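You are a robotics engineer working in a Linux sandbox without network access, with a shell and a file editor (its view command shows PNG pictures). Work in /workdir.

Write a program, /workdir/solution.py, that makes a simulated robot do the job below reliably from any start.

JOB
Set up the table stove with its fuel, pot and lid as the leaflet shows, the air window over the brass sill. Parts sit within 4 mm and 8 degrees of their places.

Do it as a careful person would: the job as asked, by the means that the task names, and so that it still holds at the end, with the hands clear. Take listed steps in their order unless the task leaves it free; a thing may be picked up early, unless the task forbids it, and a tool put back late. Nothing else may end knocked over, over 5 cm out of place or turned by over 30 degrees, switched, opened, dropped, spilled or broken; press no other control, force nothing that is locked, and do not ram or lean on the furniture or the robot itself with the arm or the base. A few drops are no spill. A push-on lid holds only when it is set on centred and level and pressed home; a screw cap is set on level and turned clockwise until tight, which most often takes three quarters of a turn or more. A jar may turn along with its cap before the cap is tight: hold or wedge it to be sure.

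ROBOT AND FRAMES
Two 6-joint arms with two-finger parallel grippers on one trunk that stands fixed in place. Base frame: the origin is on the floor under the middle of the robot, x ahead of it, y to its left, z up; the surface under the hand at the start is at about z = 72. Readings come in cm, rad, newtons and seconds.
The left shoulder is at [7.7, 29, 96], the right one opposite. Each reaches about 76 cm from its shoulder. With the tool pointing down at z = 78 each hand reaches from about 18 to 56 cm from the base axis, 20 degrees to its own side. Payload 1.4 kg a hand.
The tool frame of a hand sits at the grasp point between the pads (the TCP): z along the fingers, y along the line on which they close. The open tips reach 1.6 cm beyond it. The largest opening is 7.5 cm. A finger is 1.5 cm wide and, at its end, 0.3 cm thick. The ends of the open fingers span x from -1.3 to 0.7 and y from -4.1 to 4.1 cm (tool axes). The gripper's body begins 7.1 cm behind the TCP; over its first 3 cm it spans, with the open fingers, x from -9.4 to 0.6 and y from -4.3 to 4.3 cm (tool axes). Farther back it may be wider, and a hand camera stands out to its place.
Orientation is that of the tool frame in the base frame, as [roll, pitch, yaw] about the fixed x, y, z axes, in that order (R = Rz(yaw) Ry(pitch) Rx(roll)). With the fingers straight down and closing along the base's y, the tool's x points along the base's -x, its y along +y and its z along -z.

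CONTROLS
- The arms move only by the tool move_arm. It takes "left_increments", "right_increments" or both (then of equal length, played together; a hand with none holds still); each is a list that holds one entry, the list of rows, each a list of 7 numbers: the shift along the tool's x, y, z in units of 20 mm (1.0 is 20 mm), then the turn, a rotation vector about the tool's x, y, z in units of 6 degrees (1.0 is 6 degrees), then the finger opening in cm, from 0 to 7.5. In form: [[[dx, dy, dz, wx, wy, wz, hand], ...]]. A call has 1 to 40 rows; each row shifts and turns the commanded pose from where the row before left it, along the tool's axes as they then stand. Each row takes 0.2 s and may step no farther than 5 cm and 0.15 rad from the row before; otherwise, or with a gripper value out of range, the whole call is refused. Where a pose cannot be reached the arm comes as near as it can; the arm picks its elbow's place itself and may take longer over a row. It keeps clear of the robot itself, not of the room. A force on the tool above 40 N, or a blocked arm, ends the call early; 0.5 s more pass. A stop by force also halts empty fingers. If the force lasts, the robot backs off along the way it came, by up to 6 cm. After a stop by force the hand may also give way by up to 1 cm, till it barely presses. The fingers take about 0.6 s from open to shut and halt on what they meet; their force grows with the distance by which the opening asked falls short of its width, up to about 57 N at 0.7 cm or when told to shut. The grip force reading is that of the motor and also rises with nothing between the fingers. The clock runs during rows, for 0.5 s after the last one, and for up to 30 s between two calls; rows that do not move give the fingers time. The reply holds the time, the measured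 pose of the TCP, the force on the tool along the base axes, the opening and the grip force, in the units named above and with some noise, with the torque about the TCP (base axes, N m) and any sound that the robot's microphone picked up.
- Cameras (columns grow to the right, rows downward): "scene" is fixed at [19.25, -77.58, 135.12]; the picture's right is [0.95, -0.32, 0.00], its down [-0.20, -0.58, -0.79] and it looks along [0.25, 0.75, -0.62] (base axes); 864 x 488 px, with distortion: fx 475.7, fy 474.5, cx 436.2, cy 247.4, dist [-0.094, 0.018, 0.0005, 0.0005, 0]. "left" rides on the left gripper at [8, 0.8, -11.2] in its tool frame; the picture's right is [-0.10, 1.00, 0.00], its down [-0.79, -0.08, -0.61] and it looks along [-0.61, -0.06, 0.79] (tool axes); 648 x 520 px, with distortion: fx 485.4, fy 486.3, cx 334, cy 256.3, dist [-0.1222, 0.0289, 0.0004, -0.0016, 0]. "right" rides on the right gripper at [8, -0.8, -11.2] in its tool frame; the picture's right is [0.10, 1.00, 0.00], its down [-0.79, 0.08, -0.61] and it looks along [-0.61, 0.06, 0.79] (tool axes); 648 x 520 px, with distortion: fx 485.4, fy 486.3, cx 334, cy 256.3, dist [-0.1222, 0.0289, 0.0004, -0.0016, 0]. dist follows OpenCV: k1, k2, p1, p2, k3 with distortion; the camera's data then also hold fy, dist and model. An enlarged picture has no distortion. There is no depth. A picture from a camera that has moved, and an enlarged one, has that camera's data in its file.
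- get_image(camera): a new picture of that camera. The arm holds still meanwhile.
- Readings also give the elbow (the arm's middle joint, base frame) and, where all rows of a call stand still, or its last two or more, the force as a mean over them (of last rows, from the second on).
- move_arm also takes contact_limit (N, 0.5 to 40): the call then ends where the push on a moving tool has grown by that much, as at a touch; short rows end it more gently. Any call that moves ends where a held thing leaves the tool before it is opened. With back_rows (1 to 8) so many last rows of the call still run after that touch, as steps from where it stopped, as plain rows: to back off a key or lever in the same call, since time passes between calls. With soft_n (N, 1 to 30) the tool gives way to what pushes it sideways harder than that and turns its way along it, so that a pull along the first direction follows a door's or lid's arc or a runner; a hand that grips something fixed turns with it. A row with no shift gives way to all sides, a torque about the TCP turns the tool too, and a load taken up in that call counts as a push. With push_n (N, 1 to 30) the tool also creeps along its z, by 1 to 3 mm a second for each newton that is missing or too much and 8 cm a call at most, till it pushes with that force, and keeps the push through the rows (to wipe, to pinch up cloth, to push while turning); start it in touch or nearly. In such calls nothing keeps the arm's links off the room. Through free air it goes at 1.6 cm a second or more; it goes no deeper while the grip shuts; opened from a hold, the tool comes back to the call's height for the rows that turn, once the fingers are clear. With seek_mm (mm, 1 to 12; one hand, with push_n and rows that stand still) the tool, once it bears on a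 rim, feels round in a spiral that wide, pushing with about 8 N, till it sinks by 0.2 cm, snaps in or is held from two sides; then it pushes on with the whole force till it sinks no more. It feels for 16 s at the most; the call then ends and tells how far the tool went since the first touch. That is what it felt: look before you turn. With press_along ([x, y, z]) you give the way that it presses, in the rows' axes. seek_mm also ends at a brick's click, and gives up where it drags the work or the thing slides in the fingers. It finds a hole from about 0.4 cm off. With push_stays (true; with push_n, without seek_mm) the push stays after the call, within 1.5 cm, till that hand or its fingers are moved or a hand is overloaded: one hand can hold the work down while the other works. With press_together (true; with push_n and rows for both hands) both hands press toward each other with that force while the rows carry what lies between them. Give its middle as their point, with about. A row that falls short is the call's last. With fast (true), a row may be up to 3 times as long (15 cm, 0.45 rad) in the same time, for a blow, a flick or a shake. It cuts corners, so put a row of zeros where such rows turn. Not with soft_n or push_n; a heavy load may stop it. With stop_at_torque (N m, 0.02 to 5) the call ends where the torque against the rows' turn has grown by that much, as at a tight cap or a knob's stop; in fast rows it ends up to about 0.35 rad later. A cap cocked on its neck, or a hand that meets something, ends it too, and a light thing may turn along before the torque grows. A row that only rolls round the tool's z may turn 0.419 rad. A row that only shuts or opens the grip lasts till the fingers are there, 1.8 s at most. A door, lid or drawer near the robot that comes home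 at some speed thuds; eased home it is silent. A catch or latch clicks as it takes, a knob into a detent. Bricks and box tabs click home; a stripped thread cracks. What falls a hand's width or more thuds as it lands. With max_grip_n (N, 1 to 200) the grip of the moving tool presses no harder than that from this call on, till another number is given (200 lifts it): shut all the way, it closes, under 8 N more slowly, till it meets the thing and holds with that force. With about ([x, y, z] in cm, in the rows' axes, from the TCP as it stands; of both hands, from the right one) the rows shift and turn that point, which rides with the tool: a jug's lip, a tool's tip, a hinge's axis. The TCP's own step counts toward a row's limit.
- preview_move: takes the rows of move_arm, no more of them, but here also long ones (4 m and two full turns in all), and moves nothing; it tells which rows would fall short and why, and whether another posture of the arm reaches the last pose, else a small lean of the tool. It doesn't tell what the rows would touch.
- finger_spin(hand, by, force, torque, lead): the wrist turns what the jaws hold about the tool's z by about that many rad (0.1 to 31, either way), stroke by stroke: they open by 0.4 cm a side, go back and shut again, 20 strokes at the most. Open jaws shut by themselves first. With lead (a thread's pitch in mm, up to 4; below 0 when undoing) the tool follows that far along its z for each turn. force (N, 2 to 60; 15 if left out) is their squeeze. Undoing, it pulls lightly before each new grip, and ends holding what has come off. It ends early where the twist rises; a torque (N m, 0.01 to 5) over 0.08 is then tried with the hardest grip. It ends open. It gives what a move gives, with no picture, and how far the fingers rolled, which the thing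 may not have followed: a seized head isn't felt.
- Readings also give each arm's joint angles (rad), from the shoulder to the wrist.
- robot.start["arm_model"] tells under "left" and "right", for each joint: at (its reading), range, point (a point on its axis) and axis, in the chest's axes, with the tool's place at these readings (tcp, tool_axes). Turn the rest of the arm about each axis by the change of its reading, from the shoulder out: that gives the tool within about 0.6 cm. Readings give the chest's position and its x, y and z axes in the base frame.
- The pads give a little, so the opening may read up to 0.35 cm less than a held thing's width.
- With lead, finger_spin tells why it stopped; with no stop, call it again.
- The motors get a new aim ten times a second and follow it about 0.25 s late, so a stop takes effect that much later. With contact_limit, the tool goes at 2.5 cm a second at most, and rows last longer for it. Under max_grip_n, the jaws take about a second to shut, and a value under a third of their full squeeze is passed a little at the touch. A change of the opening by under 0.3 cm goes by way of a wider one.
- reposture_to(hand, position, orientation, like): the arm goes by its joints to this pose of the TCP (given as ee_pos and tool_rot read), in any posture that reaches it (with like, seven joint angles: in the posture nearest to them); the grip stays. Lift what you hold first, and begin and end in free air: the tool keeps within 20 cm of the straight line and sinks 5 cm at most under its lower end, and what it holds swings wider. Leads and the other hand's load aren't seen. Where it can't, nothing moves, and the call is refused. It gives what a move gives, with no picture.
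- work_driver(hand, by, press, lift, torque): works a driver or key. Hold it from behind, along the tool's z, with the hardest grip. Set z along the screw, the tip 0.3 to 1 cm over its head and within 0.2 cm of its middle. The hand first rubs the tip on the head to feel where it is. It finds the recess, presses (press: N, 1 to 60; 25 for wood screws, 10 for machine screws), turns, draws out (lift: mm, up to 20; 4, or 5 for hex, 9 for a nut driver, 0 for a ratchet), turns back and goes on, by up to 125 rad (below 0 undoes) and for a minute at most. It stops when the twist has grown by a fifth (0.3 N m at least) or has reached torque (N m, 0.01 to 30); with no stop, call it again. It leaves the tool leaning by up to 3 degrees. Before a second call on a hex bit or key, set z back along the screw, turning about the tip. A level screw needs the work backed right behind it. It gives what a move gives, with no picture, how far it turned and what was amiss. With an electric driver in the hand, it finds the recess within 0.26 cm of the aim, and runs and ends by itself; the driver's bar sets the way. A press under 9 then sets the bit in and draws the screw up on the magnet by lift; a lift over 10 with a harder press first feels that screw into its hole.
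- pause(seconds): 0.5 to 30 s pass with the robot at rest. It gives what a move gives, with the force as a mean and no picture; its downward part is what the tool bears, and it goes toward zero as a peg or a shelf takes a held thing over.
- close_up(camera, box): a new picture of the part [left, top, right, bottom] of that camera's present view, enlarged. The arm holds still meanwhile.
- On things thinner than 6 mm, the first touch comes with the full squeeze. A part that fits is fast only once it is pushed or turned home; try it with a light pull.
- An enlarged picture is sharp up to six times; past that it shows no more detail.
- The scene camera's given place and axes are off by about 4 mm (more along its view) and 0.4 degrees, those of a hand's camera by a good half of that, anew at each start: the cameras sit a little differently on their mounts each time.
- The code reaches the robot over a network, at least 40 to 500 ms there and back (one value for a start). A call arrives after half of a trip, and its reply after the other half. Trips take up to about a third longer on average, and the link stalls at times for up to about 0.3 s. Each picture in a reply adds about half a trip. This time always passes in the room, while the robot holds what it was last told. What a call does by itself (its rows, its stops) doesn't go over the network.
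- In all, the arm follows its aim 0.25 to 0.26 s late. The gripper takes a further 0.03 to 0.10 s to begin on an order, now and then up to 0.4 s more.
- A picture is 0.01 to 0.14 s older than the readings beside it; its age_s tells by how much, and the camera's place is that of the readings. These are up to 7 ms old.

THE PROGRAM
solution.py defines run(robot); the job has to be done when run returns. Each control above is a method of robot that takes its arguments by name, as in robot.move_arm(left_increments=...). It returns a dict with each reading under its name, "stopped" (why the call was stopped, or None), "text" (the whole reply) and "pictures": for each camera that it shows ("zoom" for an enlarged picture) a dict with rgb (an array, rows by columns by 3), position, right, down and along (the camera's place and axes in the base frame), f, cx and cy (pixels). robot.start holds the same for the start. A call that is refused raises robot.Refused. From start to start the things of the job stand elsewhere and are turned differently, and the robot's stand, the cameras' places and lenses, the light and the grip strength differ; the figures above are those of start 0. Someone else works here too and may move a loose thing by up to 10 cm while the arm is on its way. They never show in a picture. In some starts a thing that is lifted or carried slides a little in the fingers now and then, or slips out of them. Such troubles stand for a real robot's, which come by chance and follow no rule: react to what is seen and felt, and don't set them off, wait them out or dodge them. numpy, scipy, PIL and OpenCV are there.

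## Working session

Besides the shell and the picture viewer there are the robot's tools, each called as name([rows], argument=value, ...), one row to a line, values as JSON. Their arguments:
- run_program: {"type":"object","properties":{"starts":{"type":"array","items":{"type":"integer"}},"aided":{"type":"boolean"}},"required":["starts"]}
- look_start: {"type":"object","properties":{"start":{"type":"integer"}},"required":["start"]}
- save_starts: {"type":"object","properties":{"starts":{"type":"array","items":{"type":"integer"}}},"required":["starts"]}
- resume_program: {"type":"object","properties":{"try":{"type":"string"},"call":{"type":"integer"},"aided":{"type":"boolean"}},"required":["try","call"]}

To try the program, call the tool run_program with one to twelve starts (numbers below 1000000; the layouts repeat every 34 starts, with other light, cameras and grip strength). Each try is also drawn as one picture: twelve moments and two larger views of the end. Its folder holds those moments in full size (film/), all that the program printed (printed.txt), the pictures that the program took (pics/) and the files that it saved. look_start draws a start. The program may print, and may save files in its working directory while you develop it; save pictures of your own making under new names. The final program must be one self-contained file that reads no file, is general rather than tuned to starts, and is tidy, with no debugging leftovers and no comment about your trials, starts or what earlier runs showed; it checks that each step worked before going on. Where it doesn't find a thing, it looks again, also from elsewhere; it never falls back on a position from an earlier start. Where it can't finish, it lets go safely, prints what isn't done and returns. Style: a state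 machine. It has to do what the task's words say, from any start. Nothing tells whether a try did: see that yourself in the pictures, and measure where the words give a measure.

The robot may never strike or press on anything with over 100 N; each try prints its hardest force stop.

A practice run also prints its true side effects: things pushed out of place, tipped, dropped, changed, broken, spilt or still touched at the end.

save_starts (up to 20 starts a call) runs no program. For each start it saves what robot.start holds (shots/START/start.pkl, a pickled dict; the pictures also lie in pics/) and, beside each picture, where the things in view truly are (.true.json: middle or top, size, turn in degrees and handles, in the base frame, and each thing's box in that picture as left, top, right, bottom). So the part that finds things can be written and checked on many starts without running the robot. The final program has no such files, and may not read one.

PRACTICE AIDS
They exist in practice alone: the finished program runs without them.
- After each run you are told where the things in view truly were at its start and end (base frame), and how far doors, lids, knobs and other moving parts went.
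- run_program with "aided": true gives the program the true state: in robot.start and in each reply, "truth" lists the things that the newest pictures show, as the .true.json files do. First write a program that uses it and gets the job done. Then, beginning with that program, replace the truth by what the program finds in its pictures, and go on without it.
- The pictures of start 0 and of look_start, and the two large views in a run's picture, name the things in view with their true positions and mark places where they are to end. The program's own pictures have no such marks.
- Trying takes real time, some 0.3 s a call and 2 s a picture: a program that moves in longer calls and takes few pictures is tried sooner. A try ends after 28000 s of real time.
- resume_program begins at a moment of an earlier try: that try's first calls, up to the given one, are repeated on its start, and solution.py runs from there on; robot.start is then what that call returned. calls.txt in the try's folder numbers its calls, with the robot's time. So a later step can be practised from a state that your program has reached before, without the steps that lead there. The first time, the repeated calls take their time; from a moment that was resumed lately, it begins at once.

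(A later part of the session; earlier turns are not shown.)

```bash
cd /workdir; wc -l dev/src/*.py; cat dev/tail.py; ls runs/027_start32 runs/027_start32/pics | head -80
```

```text
    18 dev/src/0_head.py
   180 dev/src/a_kin.py
   198 dev/src/b_shape.py
   176 dev/src/c_view.py
   173 dev/src/d_arm.py
   146 dev/src/e_parts.py
   175 dev/src/f_belief.py
   389 dev/src/g_eyes.py
   338 dev/src/h_plan.py
   100 dev/src/i_hands.py
   423 dev/src/j_job.py
  2316 total


# ---- development recorder ----
import pickle, time, traceback, copy
np.set_printoptions(precision=2, suppress=True, linewidth=200)
NAMES={'slate stove base':'base','round ash pan':'pan','brass fire cup':'cup','blue fuel tablet':'tablet','clay stove':'stove','iron cross trivet':'trivet','black stew pot':'pot','wooden pot lid':'lid','leaflet':'leaflet'}
def _pack(reply):
    out=dict(reply); out.pop('text',None)
    out['pictures']={k:{**p,'rgb':cv2.imencode('.png',np.ascontiguousarray(p['rgb']))[1]} for k,p in (reply.get('pictures') or {}).items()}
    return out
class Recorder:
    def __init__(s,robot):
        s.robot,s.start,s.Refused=robot,robot.start,robot.Refused; s.log=[('start',{},_pack(robot.start))]; s.last=robot.start; s.truth={}; s.note(robot.start)
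    def note(s,r):
        t=r.get('truth') or []
        if isinstance(t,dict): t=t.get('things',[])
        s.fresh={NAMES[x['name']]:x for x in t if x['name'] in NAMES}; s.truth.update(s.fresh)
    def __getattr__(s,name):
        def call(**kw):
            try: r=getattr(s.robot,name)(**kw)
            except s.Refused as e: s.log.append((name,kw,str(e))); raise
            s.log.append((name,kw,_pack(r))); s.last=r if 't' in r else s.last; s.note(r)
            if r.get('stopped'): LOG('   STOP',r['stopped'],'')
            return r
        return call
LINES=[]
def LOG(*a): LINES.append(' '.join(str(x) for x in a)); ECHO and print(*a,flush=True)
ECHO=False
def _rel(job,rec):
    n=job.name; out=''
    if n in job.belief.links and n in rec.truth and 'base' in rec.truth:
        B=job.belief; c=apply(B.pose(n),Z*PARTS[n].shape.height/2); b=apply(B.pose('base'),Z*2.35)
        t,tb=np.array(rec.truth[n]['centre']),np.array(rec.truth['base']['centre'])
        out=' rel %s true %s tilt %.1f/%s'%(c-b,t-tb,lean_of(B.pose(n))/DEG,rec.truth[n]['tilt'])
    return out
def instrument(job,rec):
    t0=time.time()
    for st in State:
        nm='on_'+st.name.lower()
        if hasattr(job,nm):
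            def wrap_(f=getattr(job,nm),st=st):
                LOG('%s %s call %d t=%.0f real=%.0f'%(st.name,[job.name] if job.name else [],len(rec.log)-1,rec.last['t'],time.time()-t0))
                try: r=f()
                except Exception as e: LOG('  !!',type(e).__name__,e,traceback.format_exc() if isinstance(e,ValueError) else ''); raise
                if st is State.PLAN: LOG('  plan',job.plan.side,'cost %.2f'%job.plan.cost,'final',job.plan.final,'tilt %.0f'%(180-lean_of(job.plan.grip)/DEG),'goal',job.plan.goal[:3,3],'lean %.0f'%(lean_of(job.plan.goal)/DEG))
                if st is State.RECOVER and job.plan: LOG('  holding',job.holding,'seated',job.plan.seated,'goal',job.plan.goal[:3,3],*(['depth %.2f'%job.depth_of_grip()] if job.holding else []))
                if st is State.GRASP: LOG('  width',job.arm.width)
                if st is State.LIFT: LOG('  grip err',difference(job.plan.grip,inverse(job.belief.links[job.name])))
                if st in(State.SURVEY,): LOG('  '+' '.join('%s %s'%(n,np.r_[T[:2,3],yaw_of(T)/DEG].round(1)) for n,T in job.belief.things().items()),job.eyes.votes)
                return r
            setattr(job,nm,wrap_)
    study,track=job.eyes.study,job.eyes.track; scores=[]
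    upd=job.belief.update
    def update(camera,view,name,match,extent): scores.append('%s%.2f/%.1f'%(name[:2],match.score,match.share)); return upd(camera,view,name,match,extent)
    job.belief.update=update
    def study_(camera,picture,focus=()):
        scores.clear(); r=study(camera,picture,focus)
        LOG('   look',len(rec.log)-1,camera,'f%.0f'%picture['f'],' '.join(scores),'missing %s'%sorted(job.eyes.missing) if job.eyes.missing else '',_rel(job,rec) if job.plan and job.belief.parents.get(job.name) else '')
        HOOK(job,rec,camera,picture)
        return r
    job.eyes.study=study_
    off=job.offsets
    def offsets(goal):
        o=off(goal); LOG('   offs mean',o.mean(0),'max xy %.2f z %.2f..%.2f'%(length(o[:,:2]).max(),o[:,2].min(),o[:,2].max()),'trim',job.hands.trim[job.side]*1e3,'F',rec.last.get(job.side+'_ft_force')); return o
    job.offsets=offsets
    cd=job.hands.come_down
    def come_down(side,tool,*a,**k):
        cd(side,tool,*a,**k); LOG('   down miss',job.belief.pose(side)[:3,3]-tool[:3,3])
    job.hands.come_down=come_down
def HOOK(*a): pass
def run(robot):
    rec=Recorder(robot); job=Job(rec); instrument(job,rec)
    try: job.run()
    except Exception: print(traceback.format_exc())
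    finally:
        open('log.txt','w').write('\n'.join(LINES)+'\n'); pickle.dump(rec.log,open('record.pkl','wb'))
runs/027_start32:
calls.txt
film
film.png
pics
printed.txt
solution.py

runs/027_start32/pics:
000_left.json
000_left.png
000_right.json
000_right.png
000_scene.json
000_scene.png
013_scene.json
013_scene.png
014_left.json
014_left.png
015_right.json
015_right.png
019_right.json
019_right.png
021_right.json
021_right.png
024_right.json
024_right.png
028_right.json
028_right.png
030_right.json
030_right.png
033_right.json
033_right.png
037_right.json
037_right.png
038_zoom.json
038_zoom.png
041_right.json
041_right.png
042_zoom.json
042_zoom.png
052_right.json
052_right.png
053_zoom.json
053_zoom.png
058_right.json
058_right.png
059_zoom.json
059_zoom.png
064_left.json
064_left.png
067_left.json
067_left.png
073_left.json
073_left.png
077_left.json
077_left.png
080_left.json
080_left.png
082_left.json
082_left.png
086_left.json
086_left.png
088_left.json
088_left.png
091_left.json
091_left.png
094_left.json
094_left.png
096_zoom.json
096_zoom.png
098_left.json
098_left.png
099_zoom.json
099_zoom.png
105_left.json
105_left.png
106_zoom.json
106_zoom.png
110_left.json
```

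View /workdir/runs/027_start32/film.png

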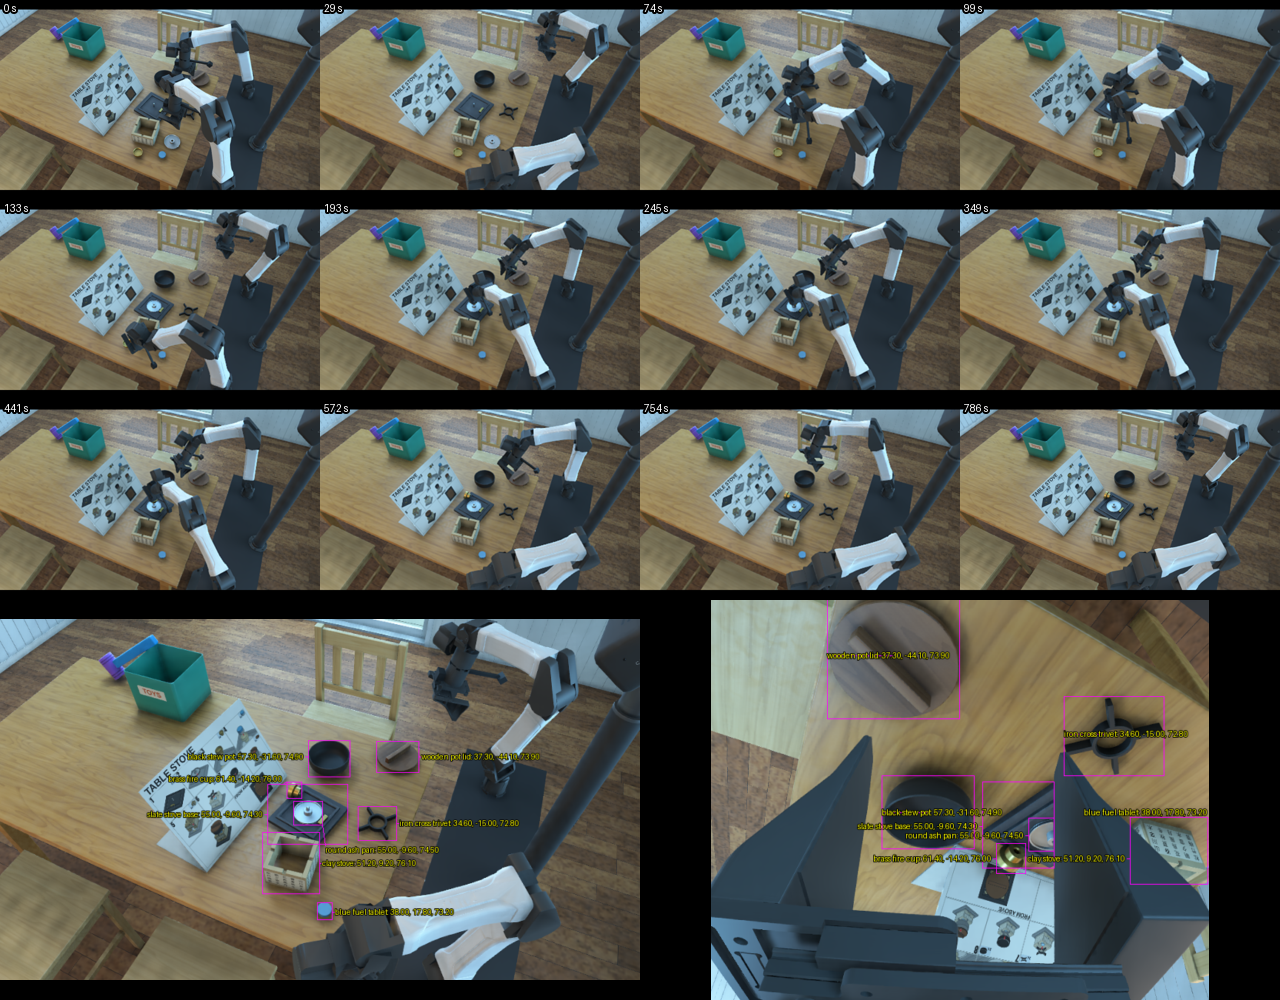

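View /workdir/runs/027_start27/film.png

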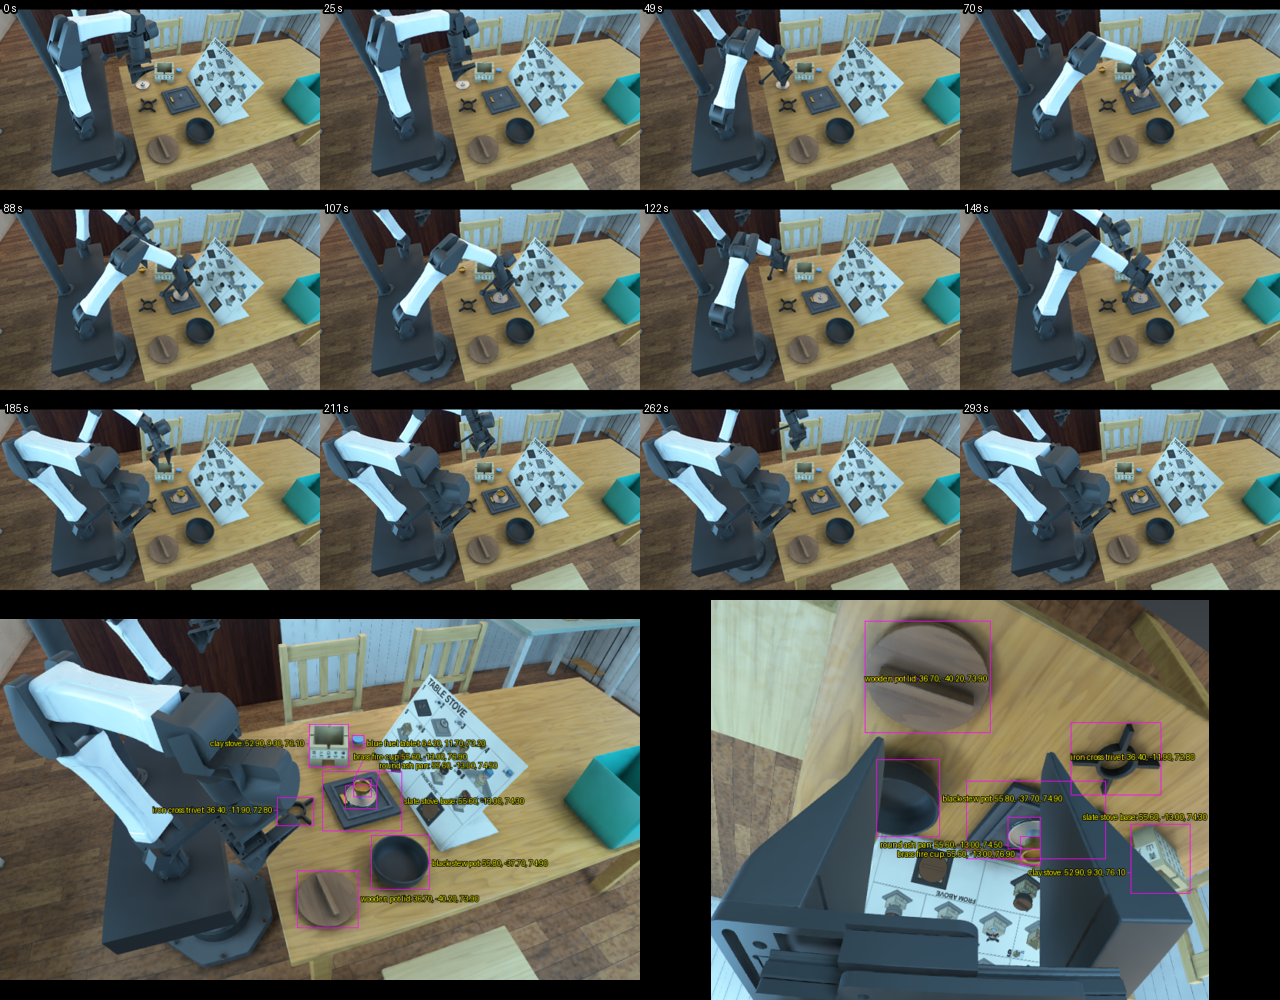

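```bash
cd /workdir; cat dev/src/0_head.py dev/src/a_kin.py dev/src/d_arm.py
```

```text
"""Sets up the table stove as its leaflet shows: pan, cup, tablet, stove, trivet, pot and lid.

The parts are found by fitting their edges to the pictures. A Kalman filter keeps their poses, and
with them the errors of the arms and cameras. For each part a state machine finds it, plans a grip,
carries it over its seat, lines it up under the eye of the other hand, lowers it and checks it.
Lengths are in cm, angles in rad.
"""
import itertools
from contextlib import suppress
from dataclasses import dataclass
from enum import Enum, auto
from functools import cached_property

import cv2
import numpy as np
from scipy.spatial import ConvexHull
from scipy.spatial.transform import Rotation

# --------------------------------------------------------------------------------------
# Poses (4 x 4 matrices, cm and rad)
# --------------------------------------------------------------------------------------

X, Y, Z = np.eye(3)
DEG = np.pi / 180


def pose(rot, pos=(0, 0, 0)):
    out = np.eye(4)
    out[:3, :3], out[:3, 3] = rot, pos
    return out


def turn(vector):
    return cv2.Rodrigues(np.asarray(vector, float))[0]


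def turn_vector(rot):
    return Rotation.from_matrix(rot).as_rotvec()


def turn_between(first, second):
    """The least turn from one direction to another."""
    axis = np.cross(first, second)
    return turn(unit(axis) * np.arctan2(length(axis), first @ second))


def shift(vector):
    return pose(np.eye(3), vector)


def upright(x, y, z, yaw):
    return pose(turn(Z * yaw), (x, y, z))


def inverse(frame):
    return np.linalg.inv(frame)


def apply(frame, points):
    return np.asarray(points) @ frame[:3, :3].T + frame[:3, 3]


def nudge(step):
    return pose(turn(step[3:]), step[:3])


def difference(first, second):
    """The shift and turn from one pose to another, in the axes of the first."""
    rel = inverse(first) @ second
    return np.r_[rel[:3, 3], turn_vector(rel[:3, :3])]


def adjoint(frame):
    """Carries a small shift and turn out of the axes of this pose into those of its parent."""
    rot = frame[:3, :3]
    return np.block([[rot, np.cross(frame[:3, 3], rot.T).T], [np.zeros((3, 3)), rot]])


def yaw_of(frame):
    return np.arctan2(frame[1, 0] - frame[0, 1], frame[0, 0] + frame[1, 1])


def lean_of(frame):
    return np.arccos(np.clip(frame[2, 2], -1, 1))


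def nearest_turn(frames, frame):
    return max(frames, key=lambda other: (other[:3, :3] * frame[:3, :3]).sum())


def wrap(angle):
    return (angle + np.pi) % (2 * np.pi) - np.pi


def unit(vectors):
    return vectors / (np.linalg.norm(vectors, axis=-1, keepdims=True) + 1e-12)


def length(vectors):
    return np.linalg.norm(vectors, axis=-1)


def ring(radius, height, count=16):
    angles = 2 * np.pi * np.arange(count) / count
    return np.c_[radius * np.cos(angles), radius * np.sin(angles), np.full(count, height)]


def grid(xs, ys, zs):
    return np.array(list(itertools.product(xs, ys, zs)), float)


def spread(sideways, upward, lean, yaw):
    """The covariance of a pose with these standard deviations."""
    return np.diag(np.array([sideways, sideways, upward, lean, lean, yaw]) ** 2)


# --------------------------------------------------------------------------------------
# Arm kinematics. Joints: base yaw, shoulder, elbow, wrist pitch, wrist swing, roll
# --------------------------------------------------------------------------------------

SHOULDER_OUT, UPPER_ARM, FOREARM, WRIST_DROP = 2.0, 26.4, np.array([24.5, 6.0]), 7.4
TCP_FROM_WRIST = np.array([4.4, 0.0, 16.63])
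TOOL_DOWN = np.diag([-1.0, 1.0, -1.0])
JOINT_SLOTS = [0, 1, 3, 4, 5, 6]
STRAIGHTEST_ELBOW = 0.52


class Kinematics:
    def __init__(self, model, chest):
        self.origin = np.array([*model["point"][0][:2], model["point"][1][2]]) + np.round(chest, 1)
        self.sign = np.sign(model["axis"][0][2])
        self.limits = np.array(model["range"])[JOINT_SLOTS]

    def frames(self, q):
        """Points on the six joint axes, their directions, and the tool's pose."""
        base = turn(Z * self.sign * q[0])
        shoulder = self.origin + base @ X * SHOULDER_OUT
        elbow = shoulder + base @ turn(Y * q[1]) @ Z * UPPER_ARM
        knuckle = elbow + base @ turn(Y * (q[1] + q[2] - np.pi / 2)) @ [FOREARM[0], 0, FOREARM[1]]
        pitched = base @ turn(Y * (q[1] + q[2] + q[3] - np.pi))
        wrist = knuckle - pitched @ Z * WRIST_DROP
        swung = pitched @ turn(-X * self.sign * (q[4] - np.pi / 2))
        rot = swung @ turn(-Z * self.sign * q[5]) @ TOOL_DOWN
        points = np.array([self.origin, shoulder, elbow, knuckle, wrist, wrist])
        axes = np.array([Z * self.sign, base @ Y, base @ Y, base @ Y,
                         -self.sign * pitched @ X, -self.sign * swung @ Z])
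        return points, axes, pose(rot, wrist + rot @ TCP_FROM_WRIST)

    def forward(self, q):
        return self.frames(q)[2]

    def jacobian(self, q):
        """Shift of the TCP and turn of the tool (base axes) for each joint."""
        points, axes, tool = self.frames(q)
        return np.vstack([np.cross(axes, tool[:3, 3] - points).T, axes.T])

    def screws(self, q):
        """The same for the point that rides with the tool and now lies at the base frame's origin."""
        points, axes, _ = self.frames(q)
        return np.vstack([np.cross(points, axes).T, axes.T])

    def solve(self, tools):
        """Joint angles for one tool pose or a stack of them; NaN where out of reach."""
        rot = tools[..., :3, :3] @ TOOL_DOWN
        wrist = tools[..., :3, 3] - tools[..., :3, :3] @ TCP_FROM_WRIST - self.origin
        yaw = np.arctan2(wrist[..., 1], wrist[..., 0])
        cos, sin = np.cos(yaw)[..., None], np.sin(yaw)[..., None]
        outward = cos * rot[..., 0, :] + sin * rot[..., 1, :]
        sideways = cos * rot[..., 1, :] - sin * rot[..., 0, :]
        pitch = np.arctan2(outward[..., 2], rot[..., 2, 2])
        swing = -np.arcsin(np.clip(sideways[..., 2], -1, 1))
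        roll = np.arctan2(sideways[..., 0], sideways[..., 1])
        out = length(wrist[..., :2]) - SHOULDER_OUT + WRIST_DROP * np.sin(pitch)
        up = wrist[..., 2] + WRIST_DROP * np.cos(pitch)
        forearm = length(FOREARM)
        with np.errstate(invalid="ignore"):
            bend = np.arccos((out ** 2 + up ** 2 - UPPER_ARM ** 2 - forearm ** 2) / (2 * UPPER_ARM * forearm))
        shoulder = np.arctan2(out, up) - np.arctan2(forearm * np.sin(bend), UPPER_ARM + forearm * np.cos(bend))
        elbow = bend + np.arctan2(FOREARM[1], FOREARM[0])
        return np.stack([self.sign * yaw, shoulder, elbow, pitch + np.pi - shoulder - elbow,
                         np.pi / 2 - self.sign * swing, -self.sign * roll], axis=-1)

    def margin(self, q):
        """How far (rad) the joints stay from their ends and the elbow from being straight."""
        low = self.limits[:, 0].copy()
        low[2] = STRAIGHTEST_ELBOW
        room = np.minimum(q - low, self.limits[:, 1] - q).min(axis=-1)
        return np.where(np.isnan(room), -1.0, room)

    def strain(self, q):
        """A cost that grows toward the ends of the joints' ranges, and is infinite at them."""
        margin = self.margin(q)
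        return np.where(margin > 0.08, 4 * np.exp(-margin / 0.2) + 0.3 * (q[..., 4] - np.pi / 2) ** 2, np.inf)


def tool_pose(point, heading, tilt, bank=0.0):
    """The tool with its camera behind `heading` and its fingers leaning that way by `tilt`."""
    return pose(turn(Z * heading) @ turn(X * bank) @ turn(-Y * tilt) @ TOOL_DOWN, point)


# --------------------------------------------------------------------------------------
# The robot's body, as solids for what it hides and as balls for what it may touch
# --------------------------------------------------------------------------------------

OPEN = 7.5
FINGER = np.array([(1.6, 0.45, -0.8, 0.27), (-1.45, 0.7, -2.95, 0.6), (-5.2, 0.7, -5.4, 2.17),
                   (-6.4, 0.7, -7.0, 2.7)])  # cross-sections: z, near x, far x, thickness
FINGER_TIPS = np.array([(x, 0, FINGER[0, 0]) for x in FINGER[0, 1:3]])
PALM = Shape([block((-9.4, 1.0), (-6, 6), (-10, -6.4))])
TRUNK = [(Shape([block((-8, 15.5), (-43, 43), (79.6, 85.2))]), np.eye(4)),
         *((Shape([Lathe([(0, 0), (3.8, 0), (3.8, 17), (0, 17)])]), shift((7.7, y, 85))) for y in (-29, 29))]
GUARDED = np.array([(x, side * y, z, radius) for side in (-1, 1) for x, y, z, radius in (
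    (-0.2, 3, 0.8, 2.0), (-1.7, 3.5, -3.9, 4.0), (-8.2, 4.9, -5.5, 2.4), (-7.8, 4.7, -9, 2.6), (-4.5, 0, -13, 3.6),
    (8.5, 0.5, -11.9, 2.5))])  # balls round the hand, which the robot keeps off its trunk


def finger_solids(width, sections=FINGER):
    return [Convex([(x, side * (width / 2 + y), z) for z, near, far, thickness in pair
                    for x in (near, far) for y in (0, thickness)])
            for side in (-1, 1) for pair in zip(sections, sections[1:])]


def finger_outline(width):
    """The fingers with only those edges that stand out against the background."""
    shape = Shape(finger_solids(width, FINGER[:3]))
    shape.rows = shape.rows[shape.points[:, 2] > FINGER[2, 0] + 0.2] * np.r_[np.ones(10), 0]
    shape.points = shape.rows[:, :3]
    return shape


def hand_balls(width):
    """Rows of centre and radius, in the tool's axes."""
    balls = []
    for z in (1.4, 0.6, -0.4, -1.5, -2.8, -4.2, -5.8):
        near, far, thickness = (np.interp(-z, -FINGER[:, 0], column) for column in FINGER.T[1:])
        balls += [(x, side * (width + thickness) / 2, z, thickness / 2)
                  for x in np.linspace(far + thickness / 2, near - thickness / 2, 4) for side in (-1, 1)]
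    balls += [(x, y, -8.3, 2) for x in (-8, -4.4, -0.8) for y in (-4, -1.3, 1.3, 4)]
    balls += [(-4.4, 0, z, 3.6) for z in (-12, -15)] + [(x, 0, -12.5, 1.3) for x in (0.5, 3, 5.5)]
    return np.array(balls + [(8.5, 0, -11.9, 2.7)])


def moved(frame, balls):
    return np.c_[apply(frame, balls[:, :3]), balls[:, 3]]


def link_balls(kin, q):
    points = kin.frames(q)[0]
    centres = np.vstack([np.linspace(points[i], points[i + 1], count) for i, count in ((1, 7), (2, 7), (3, 3))])
    return np.c_[centres, np.full(len(centres), 5.0)]


# --------------------------------------------------------------------------------------
# One arm: moves in joint space, with the friction and the load's sag led ahead
# --------------------------------------------------------------------------------------

STIFFNESS = np.array([80.0, 80.0, 80.0, 10.0, 10.0, 10.0])
DEAD_BAND = np.array([0.007, 0.026, 0.019, 0.021, 0.019, 0.015])
SCATTER = np.diag(np.array([0.003, 0.006, 0.006, 0.007, 0.006, 0.005]) ** 2)
WIND_UP = np.array([0.45, 0.05, 0.05, 0.045, 0.13, 0.09])


class Interrupted(Exception):
    """A move did not go as it was told."""


class Arm:
    """Its angles `q` are those of the joint readings, which differ from the true ones by a few degrees."""

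    def __init__(self, robot, side):
        self.robot, self.side = robot, side
        self.kin = Kinematics(robot.start["arm_model"][side], robot.start["chest position"])
        self.friction, self.doubt = np.ones(6), None
        self.opening, self.weight, self.weight_at = OPEN, 0.0, np.zeros(3)
        self.command, self.aim = self.motor_angles(robot.start), None
        self.read(robot.start)

    def motor_angles(self, reply):
        """The joint readings, sharpened by the finer reading of the TCP."""
        q = np.array(reply[self.side + "_joint angles"])[JOINT_SLOTS]
        tool, lever = self.kin.forward(q), self.kin.jacobian(q)[:3]
        gain = lever.T @ np.linalg.inv(lever @ lever.T + np.eye(3) * (0.012 / 0.0006) ** 2)
        return q + gain @ (reply[self.side + "_ee_pos"] - tool[:3, 3])

    def band(self, q):
        """How far each joint trails its command. The shoulder's friction grows with its load."""
        reach = length(self.kin.frames(q)[0][4, :2] - self.kin.origin[:2])
        return DEAD_BAND * self.friction * np.r_[1, reach / 40, np.ones(4)]

    def read(self, reply):
        self.motors = self.motor_angles(reply)
        self.q = self.motors - WIND_UP * np.clip(self.command - self.motors, -1.5 * DEAD_BAND, 1.5 * DEAD_BAND)
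        self.width = reply[self.side + "_width"]

    def rest(self, q):
        """The command under which the joints at q bear their load and no friction."""
        jacobian, lever = self.kin.jacobian(q), self.kin.forward(q)[:3, :3] @ self.weight_at
        return q + self.weight * np.r_[Z, np.cross(lever, Z)] @ jacobian / 100 / STIFFNESS

    def send(self, commands, **options):
        rows, aim, self.aim = [], self.kin.forward(self.command), None
        for command in commands:
            goal = self.kin.forward(command)
            step = difference(aim, goal)
            for left in range(int(max(length(step[:3]) / 4.5, length(step[3:]) / 0.14)) + 1, 0, -1):
                step = difference(aim, goal) / left
                aim = aim @ nudge(step)
                rows.append([*(step[:3] / 2), *(step[3:] / (6 * DEG)), self.opening])
        for first in range(0, len(rows), 40):
            reply = self.robot.move_arm(**{self.side + "_increments": [rows[first:first + 40]]}, **options)
            trouble = reply["stopped"] or next((reply[key] for key in reply if "out of reach" in key), None)
            self.command = self.motor_angles(reply) if trouble else commands[-1]
            self.read(reply)
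            if trouble:
                self.set_doubt(np.diag(self.band(self.q) ** 2))
                raise Interrupted(trouble)

    def set_doubt(self, scatter):
        """Rows only add to the commanded pose, so an error in it stays with all later ones."""
        self.doubt = self.kin.screws(self.q) @ scatter @ self.kin.screws(self.q).T

    def learn(self, miss):
        """Takes the miss of a move through free air as a hint of where the motors really aim."""
        screws = self.kin.screws(self.q)
        doubt = np.linalg.solve(screws, np.linalg.solve(screws, self.doubt).T)
        gain = doubt @ np.linalg.inv(doubt + SCATTER)
        self.command = self.command + gain @ miss
        self.set_doubt(doubt - gain @ doubt + SCATTER / 50)

    def follow(self, path, relax=True):
        """Runs the joints through `path`, one entry a row, each led by its dead band."""
        at, way, commands = self.q if self.aim is None else self.aim, np.zeros(6), []
        for q in path:
            moves = np.abs(q - at) > np.where(way * (q - at) > 0, 0, 0.002)
            at, way = np.where(moves, q, at), np.where(moves, np.sign(q - at), way)
            commands.append(self.rest(at) + way * self.band(at))
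        self.send(commands + commands[-1:] * 2 + [self.rest(at)] * relax)
        self.aim = None if relax else at

    def travel(self, path, speed):
        """Follows a path through free air at `speed` cm a row, easing in and out."""
        path = np.vstack([self.q, path])
        points = np.array([self.kin.forward(q)[:3, 3] for q in path])
        rows = np.maximum(length(np.diff(points, axis=0)) / speed, np.abs(np.diff(path, axis=0)).max(1) * 30 / speed)
        marks = np.r_[0, np.cumsum(rows + 1e-6)]
        times = np.linspace(0, 1, int(1.3 * marks[-1]) + 4)[1:]
        times = marks[-1] * (times - 0.8 * np.sin(2 * np.pi * times) / (2 * np.pi))
        self.follow(np.array([np.interp(times, marks, column) for column in path.T]).T)
        miss = difference(self.kin.forward(self.q), self.kin.forward(path[-1]))
        if length(miss[:3]) > 3.0 or length(miss[3:]) > 10 * DEG:
            raise Interrupted(f"the {self.side} arm is held up")
        if marks[-1] > 2.5:
            self.learn(np.clip(self.q - path[-1], -2 * DEAD_BAND, 2 * DEAD_BAND))

    def relax(self):
        self.send([self.rest(self.q)])

    def grip(self, opening, force=200):
        self.opening = float(np.clip(opening, 0, OPEN))
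        self.send([self.command] * 4, max_grip_n=force)

    def tune(self):
        """Rocks the joints in free air, to learn their dead bands and where the motors really aim."""
        centre, swing = self.rest(self.q), 2 * self.band(self.q)
        self.send([centre + swing * share for share in (-0.5, -1, -1, 0, 0.4, 0.6, 0.8, 1, 1, 1)])
        high = self.motors
        self.send([centre - swing * share for share in (0, 0.4, 0.6, 0.8, 1, 1, 1)])
        self.friction = np.clip(self.friction * (1.75 - 0.75 * (high - self.motors) / swing), 0.6, 1.5)
        self.command = self.rest((high + self.motors) / 2) - swing
        self.set_doubt(2 * SCATTER)
        self.relax()
```

```bash
cd /workdir; cat dev/src/h_plan.py dev/src/i_hands.py
```

```text
# --------------------------------------------------------------------------------------
# Planning: grips, routes and viewpoints, all in true poses and true joint angles
# --------------------------------------------------------------------------------------

FINGER_ROOM = 0.95      # between an open finger and the part
HIGH = 11.0             # an empty hand passes above every loose part
HOVER = 0.55            # a part is lined up this far above its entry
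ARMS_APART, TRUNK_ROOM, HAND_ROOM = 5.0, 0.8, 0.5
CAUTIONS = 1.0, 0.5, 0.0  # shares of the last two that are kept: less where nothing else will do
TIPPING = 68 * DEG      # tipped this far and let go, a part falls on its next face
CLEAR_SIGHT = 18 * DEG  # from the tool's axis to the middle of what the fingers leave of the camera's view


def grips(part):
    """Tool poses in the part's axes that hold it, and a cost for each."""
    hold, poses, costs = part.hold, [], []
    pad = np.array([-0.2, 0, 1.6]) - np.array([0.1, 0, 0.5]) * min(2.5, part.depth)
    nearest = min(np.hypot(x, y) for x, y, _, _ in hold.spots)
    tilts = np.arange(hold.tilts[0], hold.tilts[1] + 1, 5) * DEG
    for (x, y, heading, bank), tilt in itertools.product(hold.spots, tilts):
        tool = tool_pose((x, y, 0), heading, tilt, bank) @ shift(-pad)
        poses.append(shift(Z * (hold.tip - apply(tool, FINGER_TIPS)[:, 2].min())) @ tool)
        costs.append(np.hypot(1, (tilt - 15 * DEG) / (20 * DEG)) - 1 + 0.3 * (np.hypot(x, y) - nearest))
    return np.array(poses), np.array(costs)


def way_out(tool):
    """The steepest direction in which the open fingers can leave what is between them."""
    return unit(Z - tool[:3, 1] * tool[2, 1])


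def restings(name, spot, frame, lean):
    """Poses of the part on this spot at every turn, leaning the way it does at `frame`, but by this angle."""
    shape, rot = PARTS[name].shape, turn(unit(np.cross(frame[2, :3], Z)) * lean)
    rest = pose(rot, -np.r_[rot[:2, 2] * shape.height / 2, (shape.points @ rot[2]).min()])
    return np.array([upright(*spot, yaw * DEG) @ rest for yaw in ANY_YAW])


def part_balls(part):
    points = part.shape.points
    _, first = np.unique(np.round(points / 1.5), axis=0, return_index=True)
    return np.c_[points[first], np.full(len(first), 0.1)]


def height_over_table(balls):
    return (balls[:, 2] - balls[:, 3]).min() - TABLE


@dataclass
class Plan:
    side: str
    grip: np.ndarray    # the tool in the part's axes
    goal: np.ndarray    # the part at the end
    cost: float
    seated: bool = True  # it ends on its support, not on the table
    final: bool = True   # and is turned as it should be


class Planner:
    def __init__(self, belief):
        self.belief = belief
        self.table, self.caution = None, CAUTIONS[0]
        self.grips = {name: grips(PARTS[name]) for name in ORDER}

    def seats(self, name, leaning=False):
        """The poses at which the part sits right or, `leaning`, those at which it may be let go."""
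        seat = PARTS[name].seat
        support, base = self.belief.pose(seat.support), self.belief.pose("base")
        middle, yaw = apply(support, Z * seat.rest), yaw_of(support)
        if name == "lid":  # it has room to make up for the play in the parts below
            middle[:2] += np.clip(base[:2, 3] - middle[:2], -0.08, 0.08)
            yaw = yaw_of(base)
        return np.array([upright(*middle, yaw + angle * DEG) @ pose(turn(X * lean), Z * abs(lean) * (seat.guide + 0.5))
                         for lean in np.array(seat.leans if leaning else [0]) * DEG for angle in seat.yaws])

    def obstacles(self, but=()):
        return [(PARTS[name].shape, frame) for name, frame in self.belief.things().items()
                if name not in but and self.belief.parents[name] not in self.belief.arms]

    @staticmethod
    def gap(balls, obstacles):
        return min((shape.distance(apply(inverse(frame), balls[:, :3])) - balls[:, 3]).min()
                   for shape, frame in obstacles)

    def gap_to_trunk(self, side, q):
        """The room to spare before the robot refuses to come nearer to its own body."""
        kin, q = self.belief.arms[side].kin, self.belief.readings(side, q)
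        balls = np.vstack([moved(kin.forward(q), GUARDED), link_balls(kin, q)[4:]])
        return self.gap(balls, TRUNK) - self.caution * TRUNK_ROOM

    def gap_to_other_arm(self, side, q, hand, other_goal=None):
        """The room left to the other arm, as it stands and as it will at `other_goal`."""
        own = np.vstack([hand, link_balls(self.belief.arms[side].kin, q)[4:]])
        other = self.belief.body(other_side(side))
        if other_goal is not None:
            other = np.vstack([other, self.belief.body(other_side(side), other_goal)])
        return (length(own[:, None, :3] - other[:, :3]) - own[:, 3:] - other[:, 3]).min() - ARMS_APART

    def crowding(self, name, side, place, grip):
        """A cost for how near the open hand comes to other things on its way down to the part at this place."""
        tool = place @ grip
        tools = np.array([shift(way_out(tool) * back + Z * rise) @ tool for back, rise in ((0, 0), (3, 0), (3, 4))])
        hand = hand_balls(min(OPEN, PARTS[name].hold.width + 2 * FINGER_ROOM))
        hand = np.vstack([moved(frame, hand) for frame in tools])
        fingers, bulk = hand[hand[:, 3] < 1.25], hand[hand[:, 3] >= 1.25]
        on_stack = length(place[:2, 3] - self.belief.pose("base")[:2, 3]) < 1.5 and lean_of(place) < 8 * DEG
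        postures = [q for q in self.belief.arms[side].kin.solve(tools) if np.isfinite(q).all()]
        gap = min(self.gap(fingers, TRUNK + self.obstacles({name} | (self.belief.stack() if on_stack else set()))),
                  min(self.gap(bulk, self.obstacles({name})), height_over_table(bulk)) - self.caution * HAND_ROOM,
                  *(self.gap_to_trunk(side, q) for q in postures))
        return 6 * np.exp(-gap / 0.6) if gap > 0.25 and height_over_table(fingers) > -0.1 else np.inf

    def room_below(self, name):
        """How far the part can go straight down."""
        balls, obstacles = moved(self.belief.pose(name), part_balls(PARTS[name])), self.obstacles({name})
        room = max(height_over_table(balls) + 0.1, 0)
        return next((fall for fall in np.arange(0, room, 0.2)
                     if self.gap(moved(shift(-Z * fall), balls), obstacles) < 0), room)

    def strain(self, side, tools, rises):
        """The arm's cost of holding the tool at each of these poses and so far above; infinite under the table."""
        kin, hand = self.belief.arms[side].kin, hand_balls(0)
        lowest = (tools[..., 2, :3] @ hand[:, :3].T - hand[:, 3]).min(axis=-1) + tools[..., 2, 3]
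        costs = [kin.strain(self.belief.readings(side, kin.solve(shift(Z * rise) @ tools))) for rise in rises]
        return np.where(lowest > TABLE - 0.1, np.max(costs, axis=0), np.inf)

    def options(self, name, side, start, goals):
        """The arm's costs of moving the part to each goal (rows) with each grip (columns)."""
        poses, costs = self.grips[name]
        seat = PARTS[name].seat
        to_clear = seat.entry - seat.rest + 2.5 if name != "stove" else 8.0
        turns = [0.15 * abs(wrap(yaw_of(goal) - yaw_of(start))) + min(lean_of(goal) / DEG, 6) for goal in goals]
        costs = costs + self.strain(side, start @ poses, (0, 6)) + np.array(turns)[:, None]
        usable = np.isfinite(costs[0])
        costs[:, usable] += 1.5 * self.strain(side, goals[:, None] @ poses[usable], (0, to_clear))
        return costs

    def transfer(self, name, start, goals, shunned=()):
        """The cheapest way to take the part from `start` to one of the goals in a single grip."""
        poses, sides = self.grips[name][0], list(self.belief.arms)
        costs = np.array([self.options(name, side, start, goals) for side in sides])
        for side, grip in shunned:
            costs[sides.index(side)] += 1.5 * (np.abs(poses - grip).max(axis=(1, 2)) < 0.3)
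        best, bar, crowded, routes = None, np.inf, {}, 0
        for index in np.argsort(costs, axis=None):
            if costs.flat[index] >= bar or routes > 30:
                break
            arm, goal, grip = np.unravel_index(index, costs.shape)
            plan = Plan(sides[arm], poses[grip], goals[goal], costs.flat[index])
            for place in (start, plan.goal):
                key = arm, np.round(place @ plan.grip, 2).tobytes()
                if key not in crowded and plan.cost < bar:
                    crowded[key] = self.crowding(name, plan.side, place, plan.grip)
                plan.cost += crowded.get(key, np.inf)
            if plan.cost < bar:
                routes += 1
                if self.can_carry(name, start, plan):
                    best, bar = plan, plan.cost - 0.1
        return best

    def can_carry(self, name, start, plan):
        ends = self.belief.arms[plan.side].kin.solve(np.array([start, plan.goal]) @ plan.grip)
        return self.route(plan.side, *ends, PARTS[name].hold.width, name, inverse(plan.grip), alone=True) is not None

    def note_table(self):
        """Wherever things stand, and between them, there is table."""
        rims = [apply(frame, PARTS[name].shape.points)[:, :2] for name, frame in self.belief.things().items()]
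        self.table = ConvexHull(np.vstack(rims)).equations

    def free_spots(self, name):
        """Places on the table with room for this part, roomiest first, and the room at each."""
        shape = PARTS[name].shape
        spots = grid(np.arange(22, 60, 1.5), np.arange(-45, 45, 1.5), [TABLE])
        spots = spots[(spots[:, :2] @ self.table[:, :2].T + self.table[:, 2]).max(axis=1) < -0.7 * shape.radius]
        rim = rings((shape.radius, 1), (shape.radius / 2, 1), (shape.radius, shape.height), (0, 1))
        rooms = np.min([other.distance(apply(inverse(frame), spots[:, None] + rim)).min(axis=1)
                        for other, frame in self.obstacles({name})], axis=0)
        chosen = []
        for index in np.argsort(-rooms)[:(rooms > 1.0).sum()]:
            if all(length(spots[index] - spot) > 5 for spot, _ in chosen):
                chosen.append((spots[index], rooms[index]))
        return chosen

    def relay(self, name, start, spots, shunned, lean=0.0):
        """A move to one of these spots, from which a second grip takes the part to its seat.

        It is set down at this `lean`. If that leaves it on its side, the second grip only has to stand it up.
        """
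        seats, sides, stops, lying = self.seats(name, leaning=True), list(self.belief.arms), [], lean > np.pi / 4
        for spot, room in spots:
            turned = restings(name, spot, start, lean)
            ends = restings(name, spot, start, max(lean, np.pi / 2) - TIPPING)[::2] if lying else seats
            for goals in [turned] if PARTS[name].seat.yaws == ANY_YAW and not lying else turned[:, None]:
                cost = sum(min(self.options(name, side, *leg).min() for side in sides)
                           for leg in ((start, goals), (goals[0], ends)))
                stops.append((cost + 3 * np.exp(-room / 1.5), goals, ends, spot[2] > TABLE))
        plans = []
        for cost, goals, ends, seated in sorted(stops, key=lambda stop: stop[0])[:30]:
            plan = np.isfinite(cost) and len(plans) < 4 and self.transfer(name, start, goals, shunned)
            onward = plan and self.transfer(name, plan.goal, ends)
            if onward:
                plans.append(Plan(plan.side, plan.grip, plan.goal, plan.cost + onward.cost + 1, seated, False))
        return min(plans, key=lambda plan: plan.cost, default=None)

    def plan(self, name, shunned):
        for self.caution in CAUTIONS:
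            plan = self.next_move(name, shunned)
            if plan:
                return plan
        return None

    def next_move(self, name, shunned):
        """The part's next move toward its seat. The lid may stop on the pot to be turned there."""
        start = self.belief.pose(name)
        plans = [self.transfer(name, start, self.seats(name, leaning=True), shunned)]
        if plans[0] and (plans[0].cost < 3 or self.belief.parents[name]):
            return plans[0]
        if name == "lid":
            plans.append(self.relay(name, start, [(self.seats(name)[0, :3, 3], np.inf)], shunned))
        if name != "lid" or not any(plans):
            plans.append(self.relay(name, start, self.free_spots(name), shunned))
        for lean in (max(lean_of(start) - TIPPING, np.pi / 2 - TIPPING), lean_of(start)):
            if lean_of(start) > np.pi / 4 and not any(plans):
                plans.append(self.relay(name, start, self.free_spots(name)[:8], shunned, lean))
        return min(filter(None, plans), key=lambda plan: plan.cost, default=None)

    def take_off(self, name, shunned):
        """A move of a part from the stack to the table."""
        goals = [upright(*spot, yaw * DEG) for spot, _ in self.free_spots(name)[:6] for yaw in ANY_YAW[::3]]
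        plan = goals and self.transfer(name, self.belief.pose(name), np.array(goals), shunned)
        return plan and Plan(plan.side, plan.grip, plan.goal, plan.cost, False, False)

    def set_aside(self, name, side, choice):
        """A plan that takes a held part to a free spot on the table, the nearer the better.

        Each `choice` gives another.
        """
        grip, start = inverse(self.belief.links[name]), self.belief.pose(name)
        spots = self.free_spots(name)
        if self.room_below(name) > height_over_table(moved(start, part_balls(PARTS[name]))):
            spots.append((np.r_[start[:2, 3], TABLE], 3.0))
        plans = [Plan(side, grip, upright(*spot, yaw_of(start) + yaw),
                      3 * np.exp(-room / 1.5) + 0.1 * length(spot - start[:3, 3]) + abs(yaw), False, False)
                 for spot, room in spots for yaw in wrap(np.array(ANY_YAW) * DEG)]
        for plan in plans:
            plan.cost += self.strain(side, plan.goal @ grip, (0, 5))
            plan.cost += self.crowding(name, side, plan.goal, grip) if plan.cost < 12 else np.inf
        plans = sorted((plan for plan in plans if plan.cost < np.inf), key=lambda plan: plan.cost)[:20]
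        plans = [plan for plan in plans if self.can_carry(name, start, plan)]
        return plans[choice % len(plans)] if plans else None

    def sweep(self, side, start, goal, carried, bow):
        """Tool poses along a line, bent aside by `bow`; a carried part leans no more than at the ends."""
        kin = self.belief.arms[side].kin
        ends = [kin.forward(q) @ (np.eye(4) if carried is None else carried) for q in (start, goal)]
        count = int(max(length(ends[1][:3, 3] - ends[0][:3, 3]) / 1.5, np.abs(goal - start).max() / 0.08)) + 2
        shares = np.linspace(0, 1, count)
        frames = np.array([kin.forward(start + share * (goal - start)) for share in shares])
        if carried is not None:
            frames = np.array([pose(turn_between(rot @ up, Z) @ rot) for rot, up in
                               zip((frames @ carried)[:, :3, :3], np.linspace(ends[0][2, :3], ends[1][2, :3], count))])
        frames[:, :3, 3] = np.linspace(ends[0][:3, 3], ends[1][:3, 3], count) + np.outer(np.sin(np.pi * shares), bow)
        return frames if carried is None else frames @ inverse(carried)

    def lifted(self, tools, balls, obstacles, margin, floor):
        """The same way, raised just over all that stands in it, with upright first and last legs."""
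        centres = balls[:, :3] @ tools[:, :3, :3].transpose(0, 2, 1) + tools[:, None, :3, 3]
        needs = [TABLE + floor + balls[:, 3] - centres[..., 2]]
        needs += [shape.roof(frame, centres, balls[:, 3] + margin) for shape, frame in obstacles]
        heights = tools[:, 2, 3] + np.max(needs, axis=(0, 2)).clip(0)
        steps = np.abs(np.subtract.outer(*[np.arange(len(tools))] * 2))
        rises = (heights - 0.9 * (steps - 1).clip(0)).max(axis=1) - tools[:, 2, 3]
        first, last = (np.linspace(0, rise, int(rise / 1.5) + 2)[:-1] for rise in rises[[0, -1]])
        return np.array([shift(Z * rise) @ tools[0] for rise in first]
                        + [shift(Z * rise) @ tool for rise, tool in zip(rises, tools)]
                        + [shift(Z * rise) @ tools[-1] for rise in last[::-1]])

    def route(self, side, start, goal, width, name, carried, alone=False):
        """Joint angles from `start` to `goal` for an empty hand, or for one with the named part at `carried`."""
        kin, hand = self.belief.arms[side].kin, hand_balls(width)
        balls = hand if name is None else np.vstack([hand, moved(carried, part_balls(PARTS[name]))])
        obstacles = self.obstacles({name})
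        inward = unit((kin.origin - kin.forward((start + goal) / 2)[:3, 3]) * [1, 1, 0])
        for margin, bow in itertools.product((2.2, 1.4, 0.8), (0 * X, 7 * inward, 7 * X, 15 * inward)):
            tools = self.sweep(side, start, goal, carried, bow)
            tools = self.lifted(tools, balls, obstacles, margin, margin if name else HIGH * margin / 2.2)
            path = kin.solve(tools)
            reached = kin.margin(self.belief.readings(side, path)) > 0.04
            reached[[0, -1]] = True
            if name and not reached.all():
                continue
            for column in path.T:
                column[~reached] = np.interp(np.flatnonzero(~reached), np.flatnonzero(reached), column[reached])
            if np.abs(np.diff(path, axis=0)).max() < 0.5 and self.passable(side, path, reached, balls, alone):
                return path
        return None

    def passable(self, side, path, reached, balls, alone):
        """Checks a path against the robot, and against the things where it had to leave its planned line."""
        kin, gaps = self.belief.arms[side].kin, []
        for q, as_planned in zip(path, reached):
            hand = moved(kin.forward(q), balls)
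            gaps.append(min(self.gap(hand, TRUNK), self.gap_to_trunk(side, q),
                            np.inf if alone else self.gap_to_other_arm(side, q, hand)))
            if not as_planned and min(self.gap(hand, self.obstacles()), height_over_table(hand)) < 0.8:
                return False
        return gaps[-1] > 0 and min(gaps) > min(1.0, gaps[0] - 0.3, gaps[-1] - 0.3)

    def viewpoints(self, side, points, distance, slope, bearing=None, other_goal=None, sight=CLEAR_SIGHT):
        """Postures, best first, from which the hand's camera sees these points with little in between."""
        kin, target = self.belief.arms[side].kin, (points.min(axis=0) + points.max(axis=0)) / 2
        outward = np.arctan2(*(target - kin.origin)[1::-1])
        mount = self.belief.links[side + " camera"][:3, 3]
        trials = grid(outward + np.arange(-75, 76, 15) * DEG, slope + np.arange(-10, 41, 10) * DEG,
                      distance + np.array([-4, 0, 5, 10]))
        tools = np.array([tool_pose(target - far * turn(Z * heading) @ turn(Y * dip) @ X, heading,
                                    np.pi / 2 - dip - sight) @ shift(-mount) for heading, dip, far in trials])
        postures = kin.solve(tools)
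        costs = (0.4 * self.strain(side, tools, (0,)) + ((trials[:, 1] - slope) / 0.45) ** 2
                 + ((trials[:, 2] - distance) / 12) ** 2)
        if bearing is not None:
            costs += (wrap(trials[:, 0] - bearing) / 0.8) ** 2
        blockers, obstacles, found = Blockers(self.belief, side), self.obstacles(), []
        for index in np.argsort(costs)[:min(70, np.isfinite(costs).sum())]:
            hand = moved(tools[index], hand_balls(OPEN))
            room = min(self.gap(hand, obstacles), height_over_table(hand) - HIGH + 4,
                       self.gap_to_trunk(side, postures[index]) + TRUNK_ROOM,
                       self.gap_to_other_arm(side, postures[index], hand, other_goal))
            if room > 2.5:
                hidden = blockers.hide(apply(tools[index], mount), points, but=[side, *self.belief.stack()])
                found.append((costs[index] + 4 * hidden.mean() + 2 * np.exp(-room / 2), index))
        return [postures[index] for _, index in sorted(found)]


def other_side(side):
    return "left" if side == "right" else "right"


# --------------------------------------------------------------------------------------
# Taking the hands to true poses
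# --------------------------------------------------------------------------------------

RUN_UP = 1.5
LEAD_IN = np.array([0.009, 0.015, 0.015, 0.015, 0.015, 0.015])
PARKED = {"left": tool_pose((22, 42, 101), -0.35, 0.2), "right": tool_pose((22, -42, 101), 0.35, 0.2)}


class Setback(Exception):
    """A step did not work."""


class Hands:
    def __init__(self, belief, planner):
        self.belief, self.planner, self.arms = belief, planner, belief.arms
        self.trim = {side: np.zeros(6) for side in self.arms}
        self.tries = dict.fromkeys(self.arms, 0)

    def up(self, side, tool):
        return Z if self.belief.held_by(side) else way_out(tool)

    def readings(self, side, tool, rises):
        """The joint readings that put the tool so far above this pose."""
        kin, up = self.arms[side].kin, self.up(side, tool)
        path = self.belief.readings(side, kin.solve(np.array([shift(up * rise) @ tool for rise in rises])))
        if kin.margin(path).min() < 0:
            raise Setback("the pose is out of reach")
        return path

    def go(self, side, goal, check=None):
        """Takes an arm and its load to these true joint angles, if there is a clear route.

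        With a `check`, it stops for it after every hand's breadth.
        """
        arm, name, start = self.arms[side], self.belief.held_by(side), self.belief.true_angles(side)
        if arm.kin.margin(self.belief.readings(side, goal)) < 0.02:
            return False
        path = self.planner.route(side, start, goal, arm.width, name, self.belief.links.get(name))
        if path is None:
            return False
        self.trim[side], self.tries[side] = np.zeros(6), 0
        for number, leg in enumerate(np.array_split(path, 1 + len(path) // 10) if check else [path]):
            if number:
                check()
            arm.travel(self.belief.readings(side, leg), 2.0 if name else 3.5)
        return True

    def go_to(self, side, tools, check=None):
        """Goes to the first of these tool poses that it can, with the other arm out of the way if need be."""
        goals = self.arms[side].kin.solve(np.array(tools))
        if not any(self.go(side, goal, check) for goal in goals):
            self.park(other_side(side))
            if not any(self.go(side, goal, check) for goal in goals):
                raise Setback("there is no clear route")

    def park(self, side):
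        goal = self.arms[side].kin.solve(PARKED[side])
        if np.abs(goal - self.belief.true_angles(side)).max() > 0.15 and not self.belief.held_by(side):
            self.go(side, goal)

    def open(self, side):
        if self.arms[side].opening < OPEN:
            self.arms[side].grip(OPEN)

    def face(self, side, points, distance, slope, **options):
        """Points a free hand's camera at these points."""
        return any(self.go(side, q) for q in self.planner.viewpoints(side, points, distance, slope, **options)[:5])

    def rise(self, side, height):
        """Goes straight up or down, as far as the arm reaches; it gives way only to the trunk."""
        arm, tool, path = self.arms[side], self.belief.pose(side), []
        up = self.up(side, tool)
        for rise in np.linspace(0, height, int(abs(height) / 0.5) + 2):
            q = arm.kin.solve(shift(up * rise) @ tool)
            if self.planner.gap_to_trunk(side, q) < -0.3:
                tool = shift(0.5 * X) @ tool
            path.append(arm.kin.solve(shift(up * rise) @ tool))
        path = self.belief.readings(side, np.array(path))
        path = path[np.minimum.accumulate(arm.kin.margin(path)) > 0]
        if len(path):
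            arm.travel(path, 1.0)

    def come_down(self, side, tool, run_up=RUN_UP, lead_in=0.0, relax=True):
        """Comes down on a pose from above, each time in the same way, so that its miss can be led ahead."""
        arm, (top, goal) = self.arms[side], self.readings(side, tool, (run_up, 0))
        back = np.where(top - goal < -0.004, -1, 1) * np.maximum(np.abs(top - goal), lead_in)
        aim = goal + self.trim[side]
        out = np.linspace(arm.q, aim + back, int(np.abs(aim + back - arm.q).max() / 0.02) + 3)[1:]
        arm.follow([*out, out[-1], *np.linspace(aim + back, aim, int(run_up / 0.5) + 6)[1:]], relax)
        self.tries[side] += 1
        step = np.clip((goal - arm.q) * max(0.35, 1.4 / (1 + self.tries[side])), -0.015, 0.015)
        self.trim[side] = np.clip(self.trim[side] + step, -0.04, 0.04)

    def sink(self, side, tool, start, end):
        """Goes on down, slowly, from one height over this pose to another."""
        rises = np.linspace(start, end, int((start - end) / 0.2) + 3)[1:]
        self.arms[side].follow(self.readings(side, tool, rises) + self.trim[side], relax=False)
```

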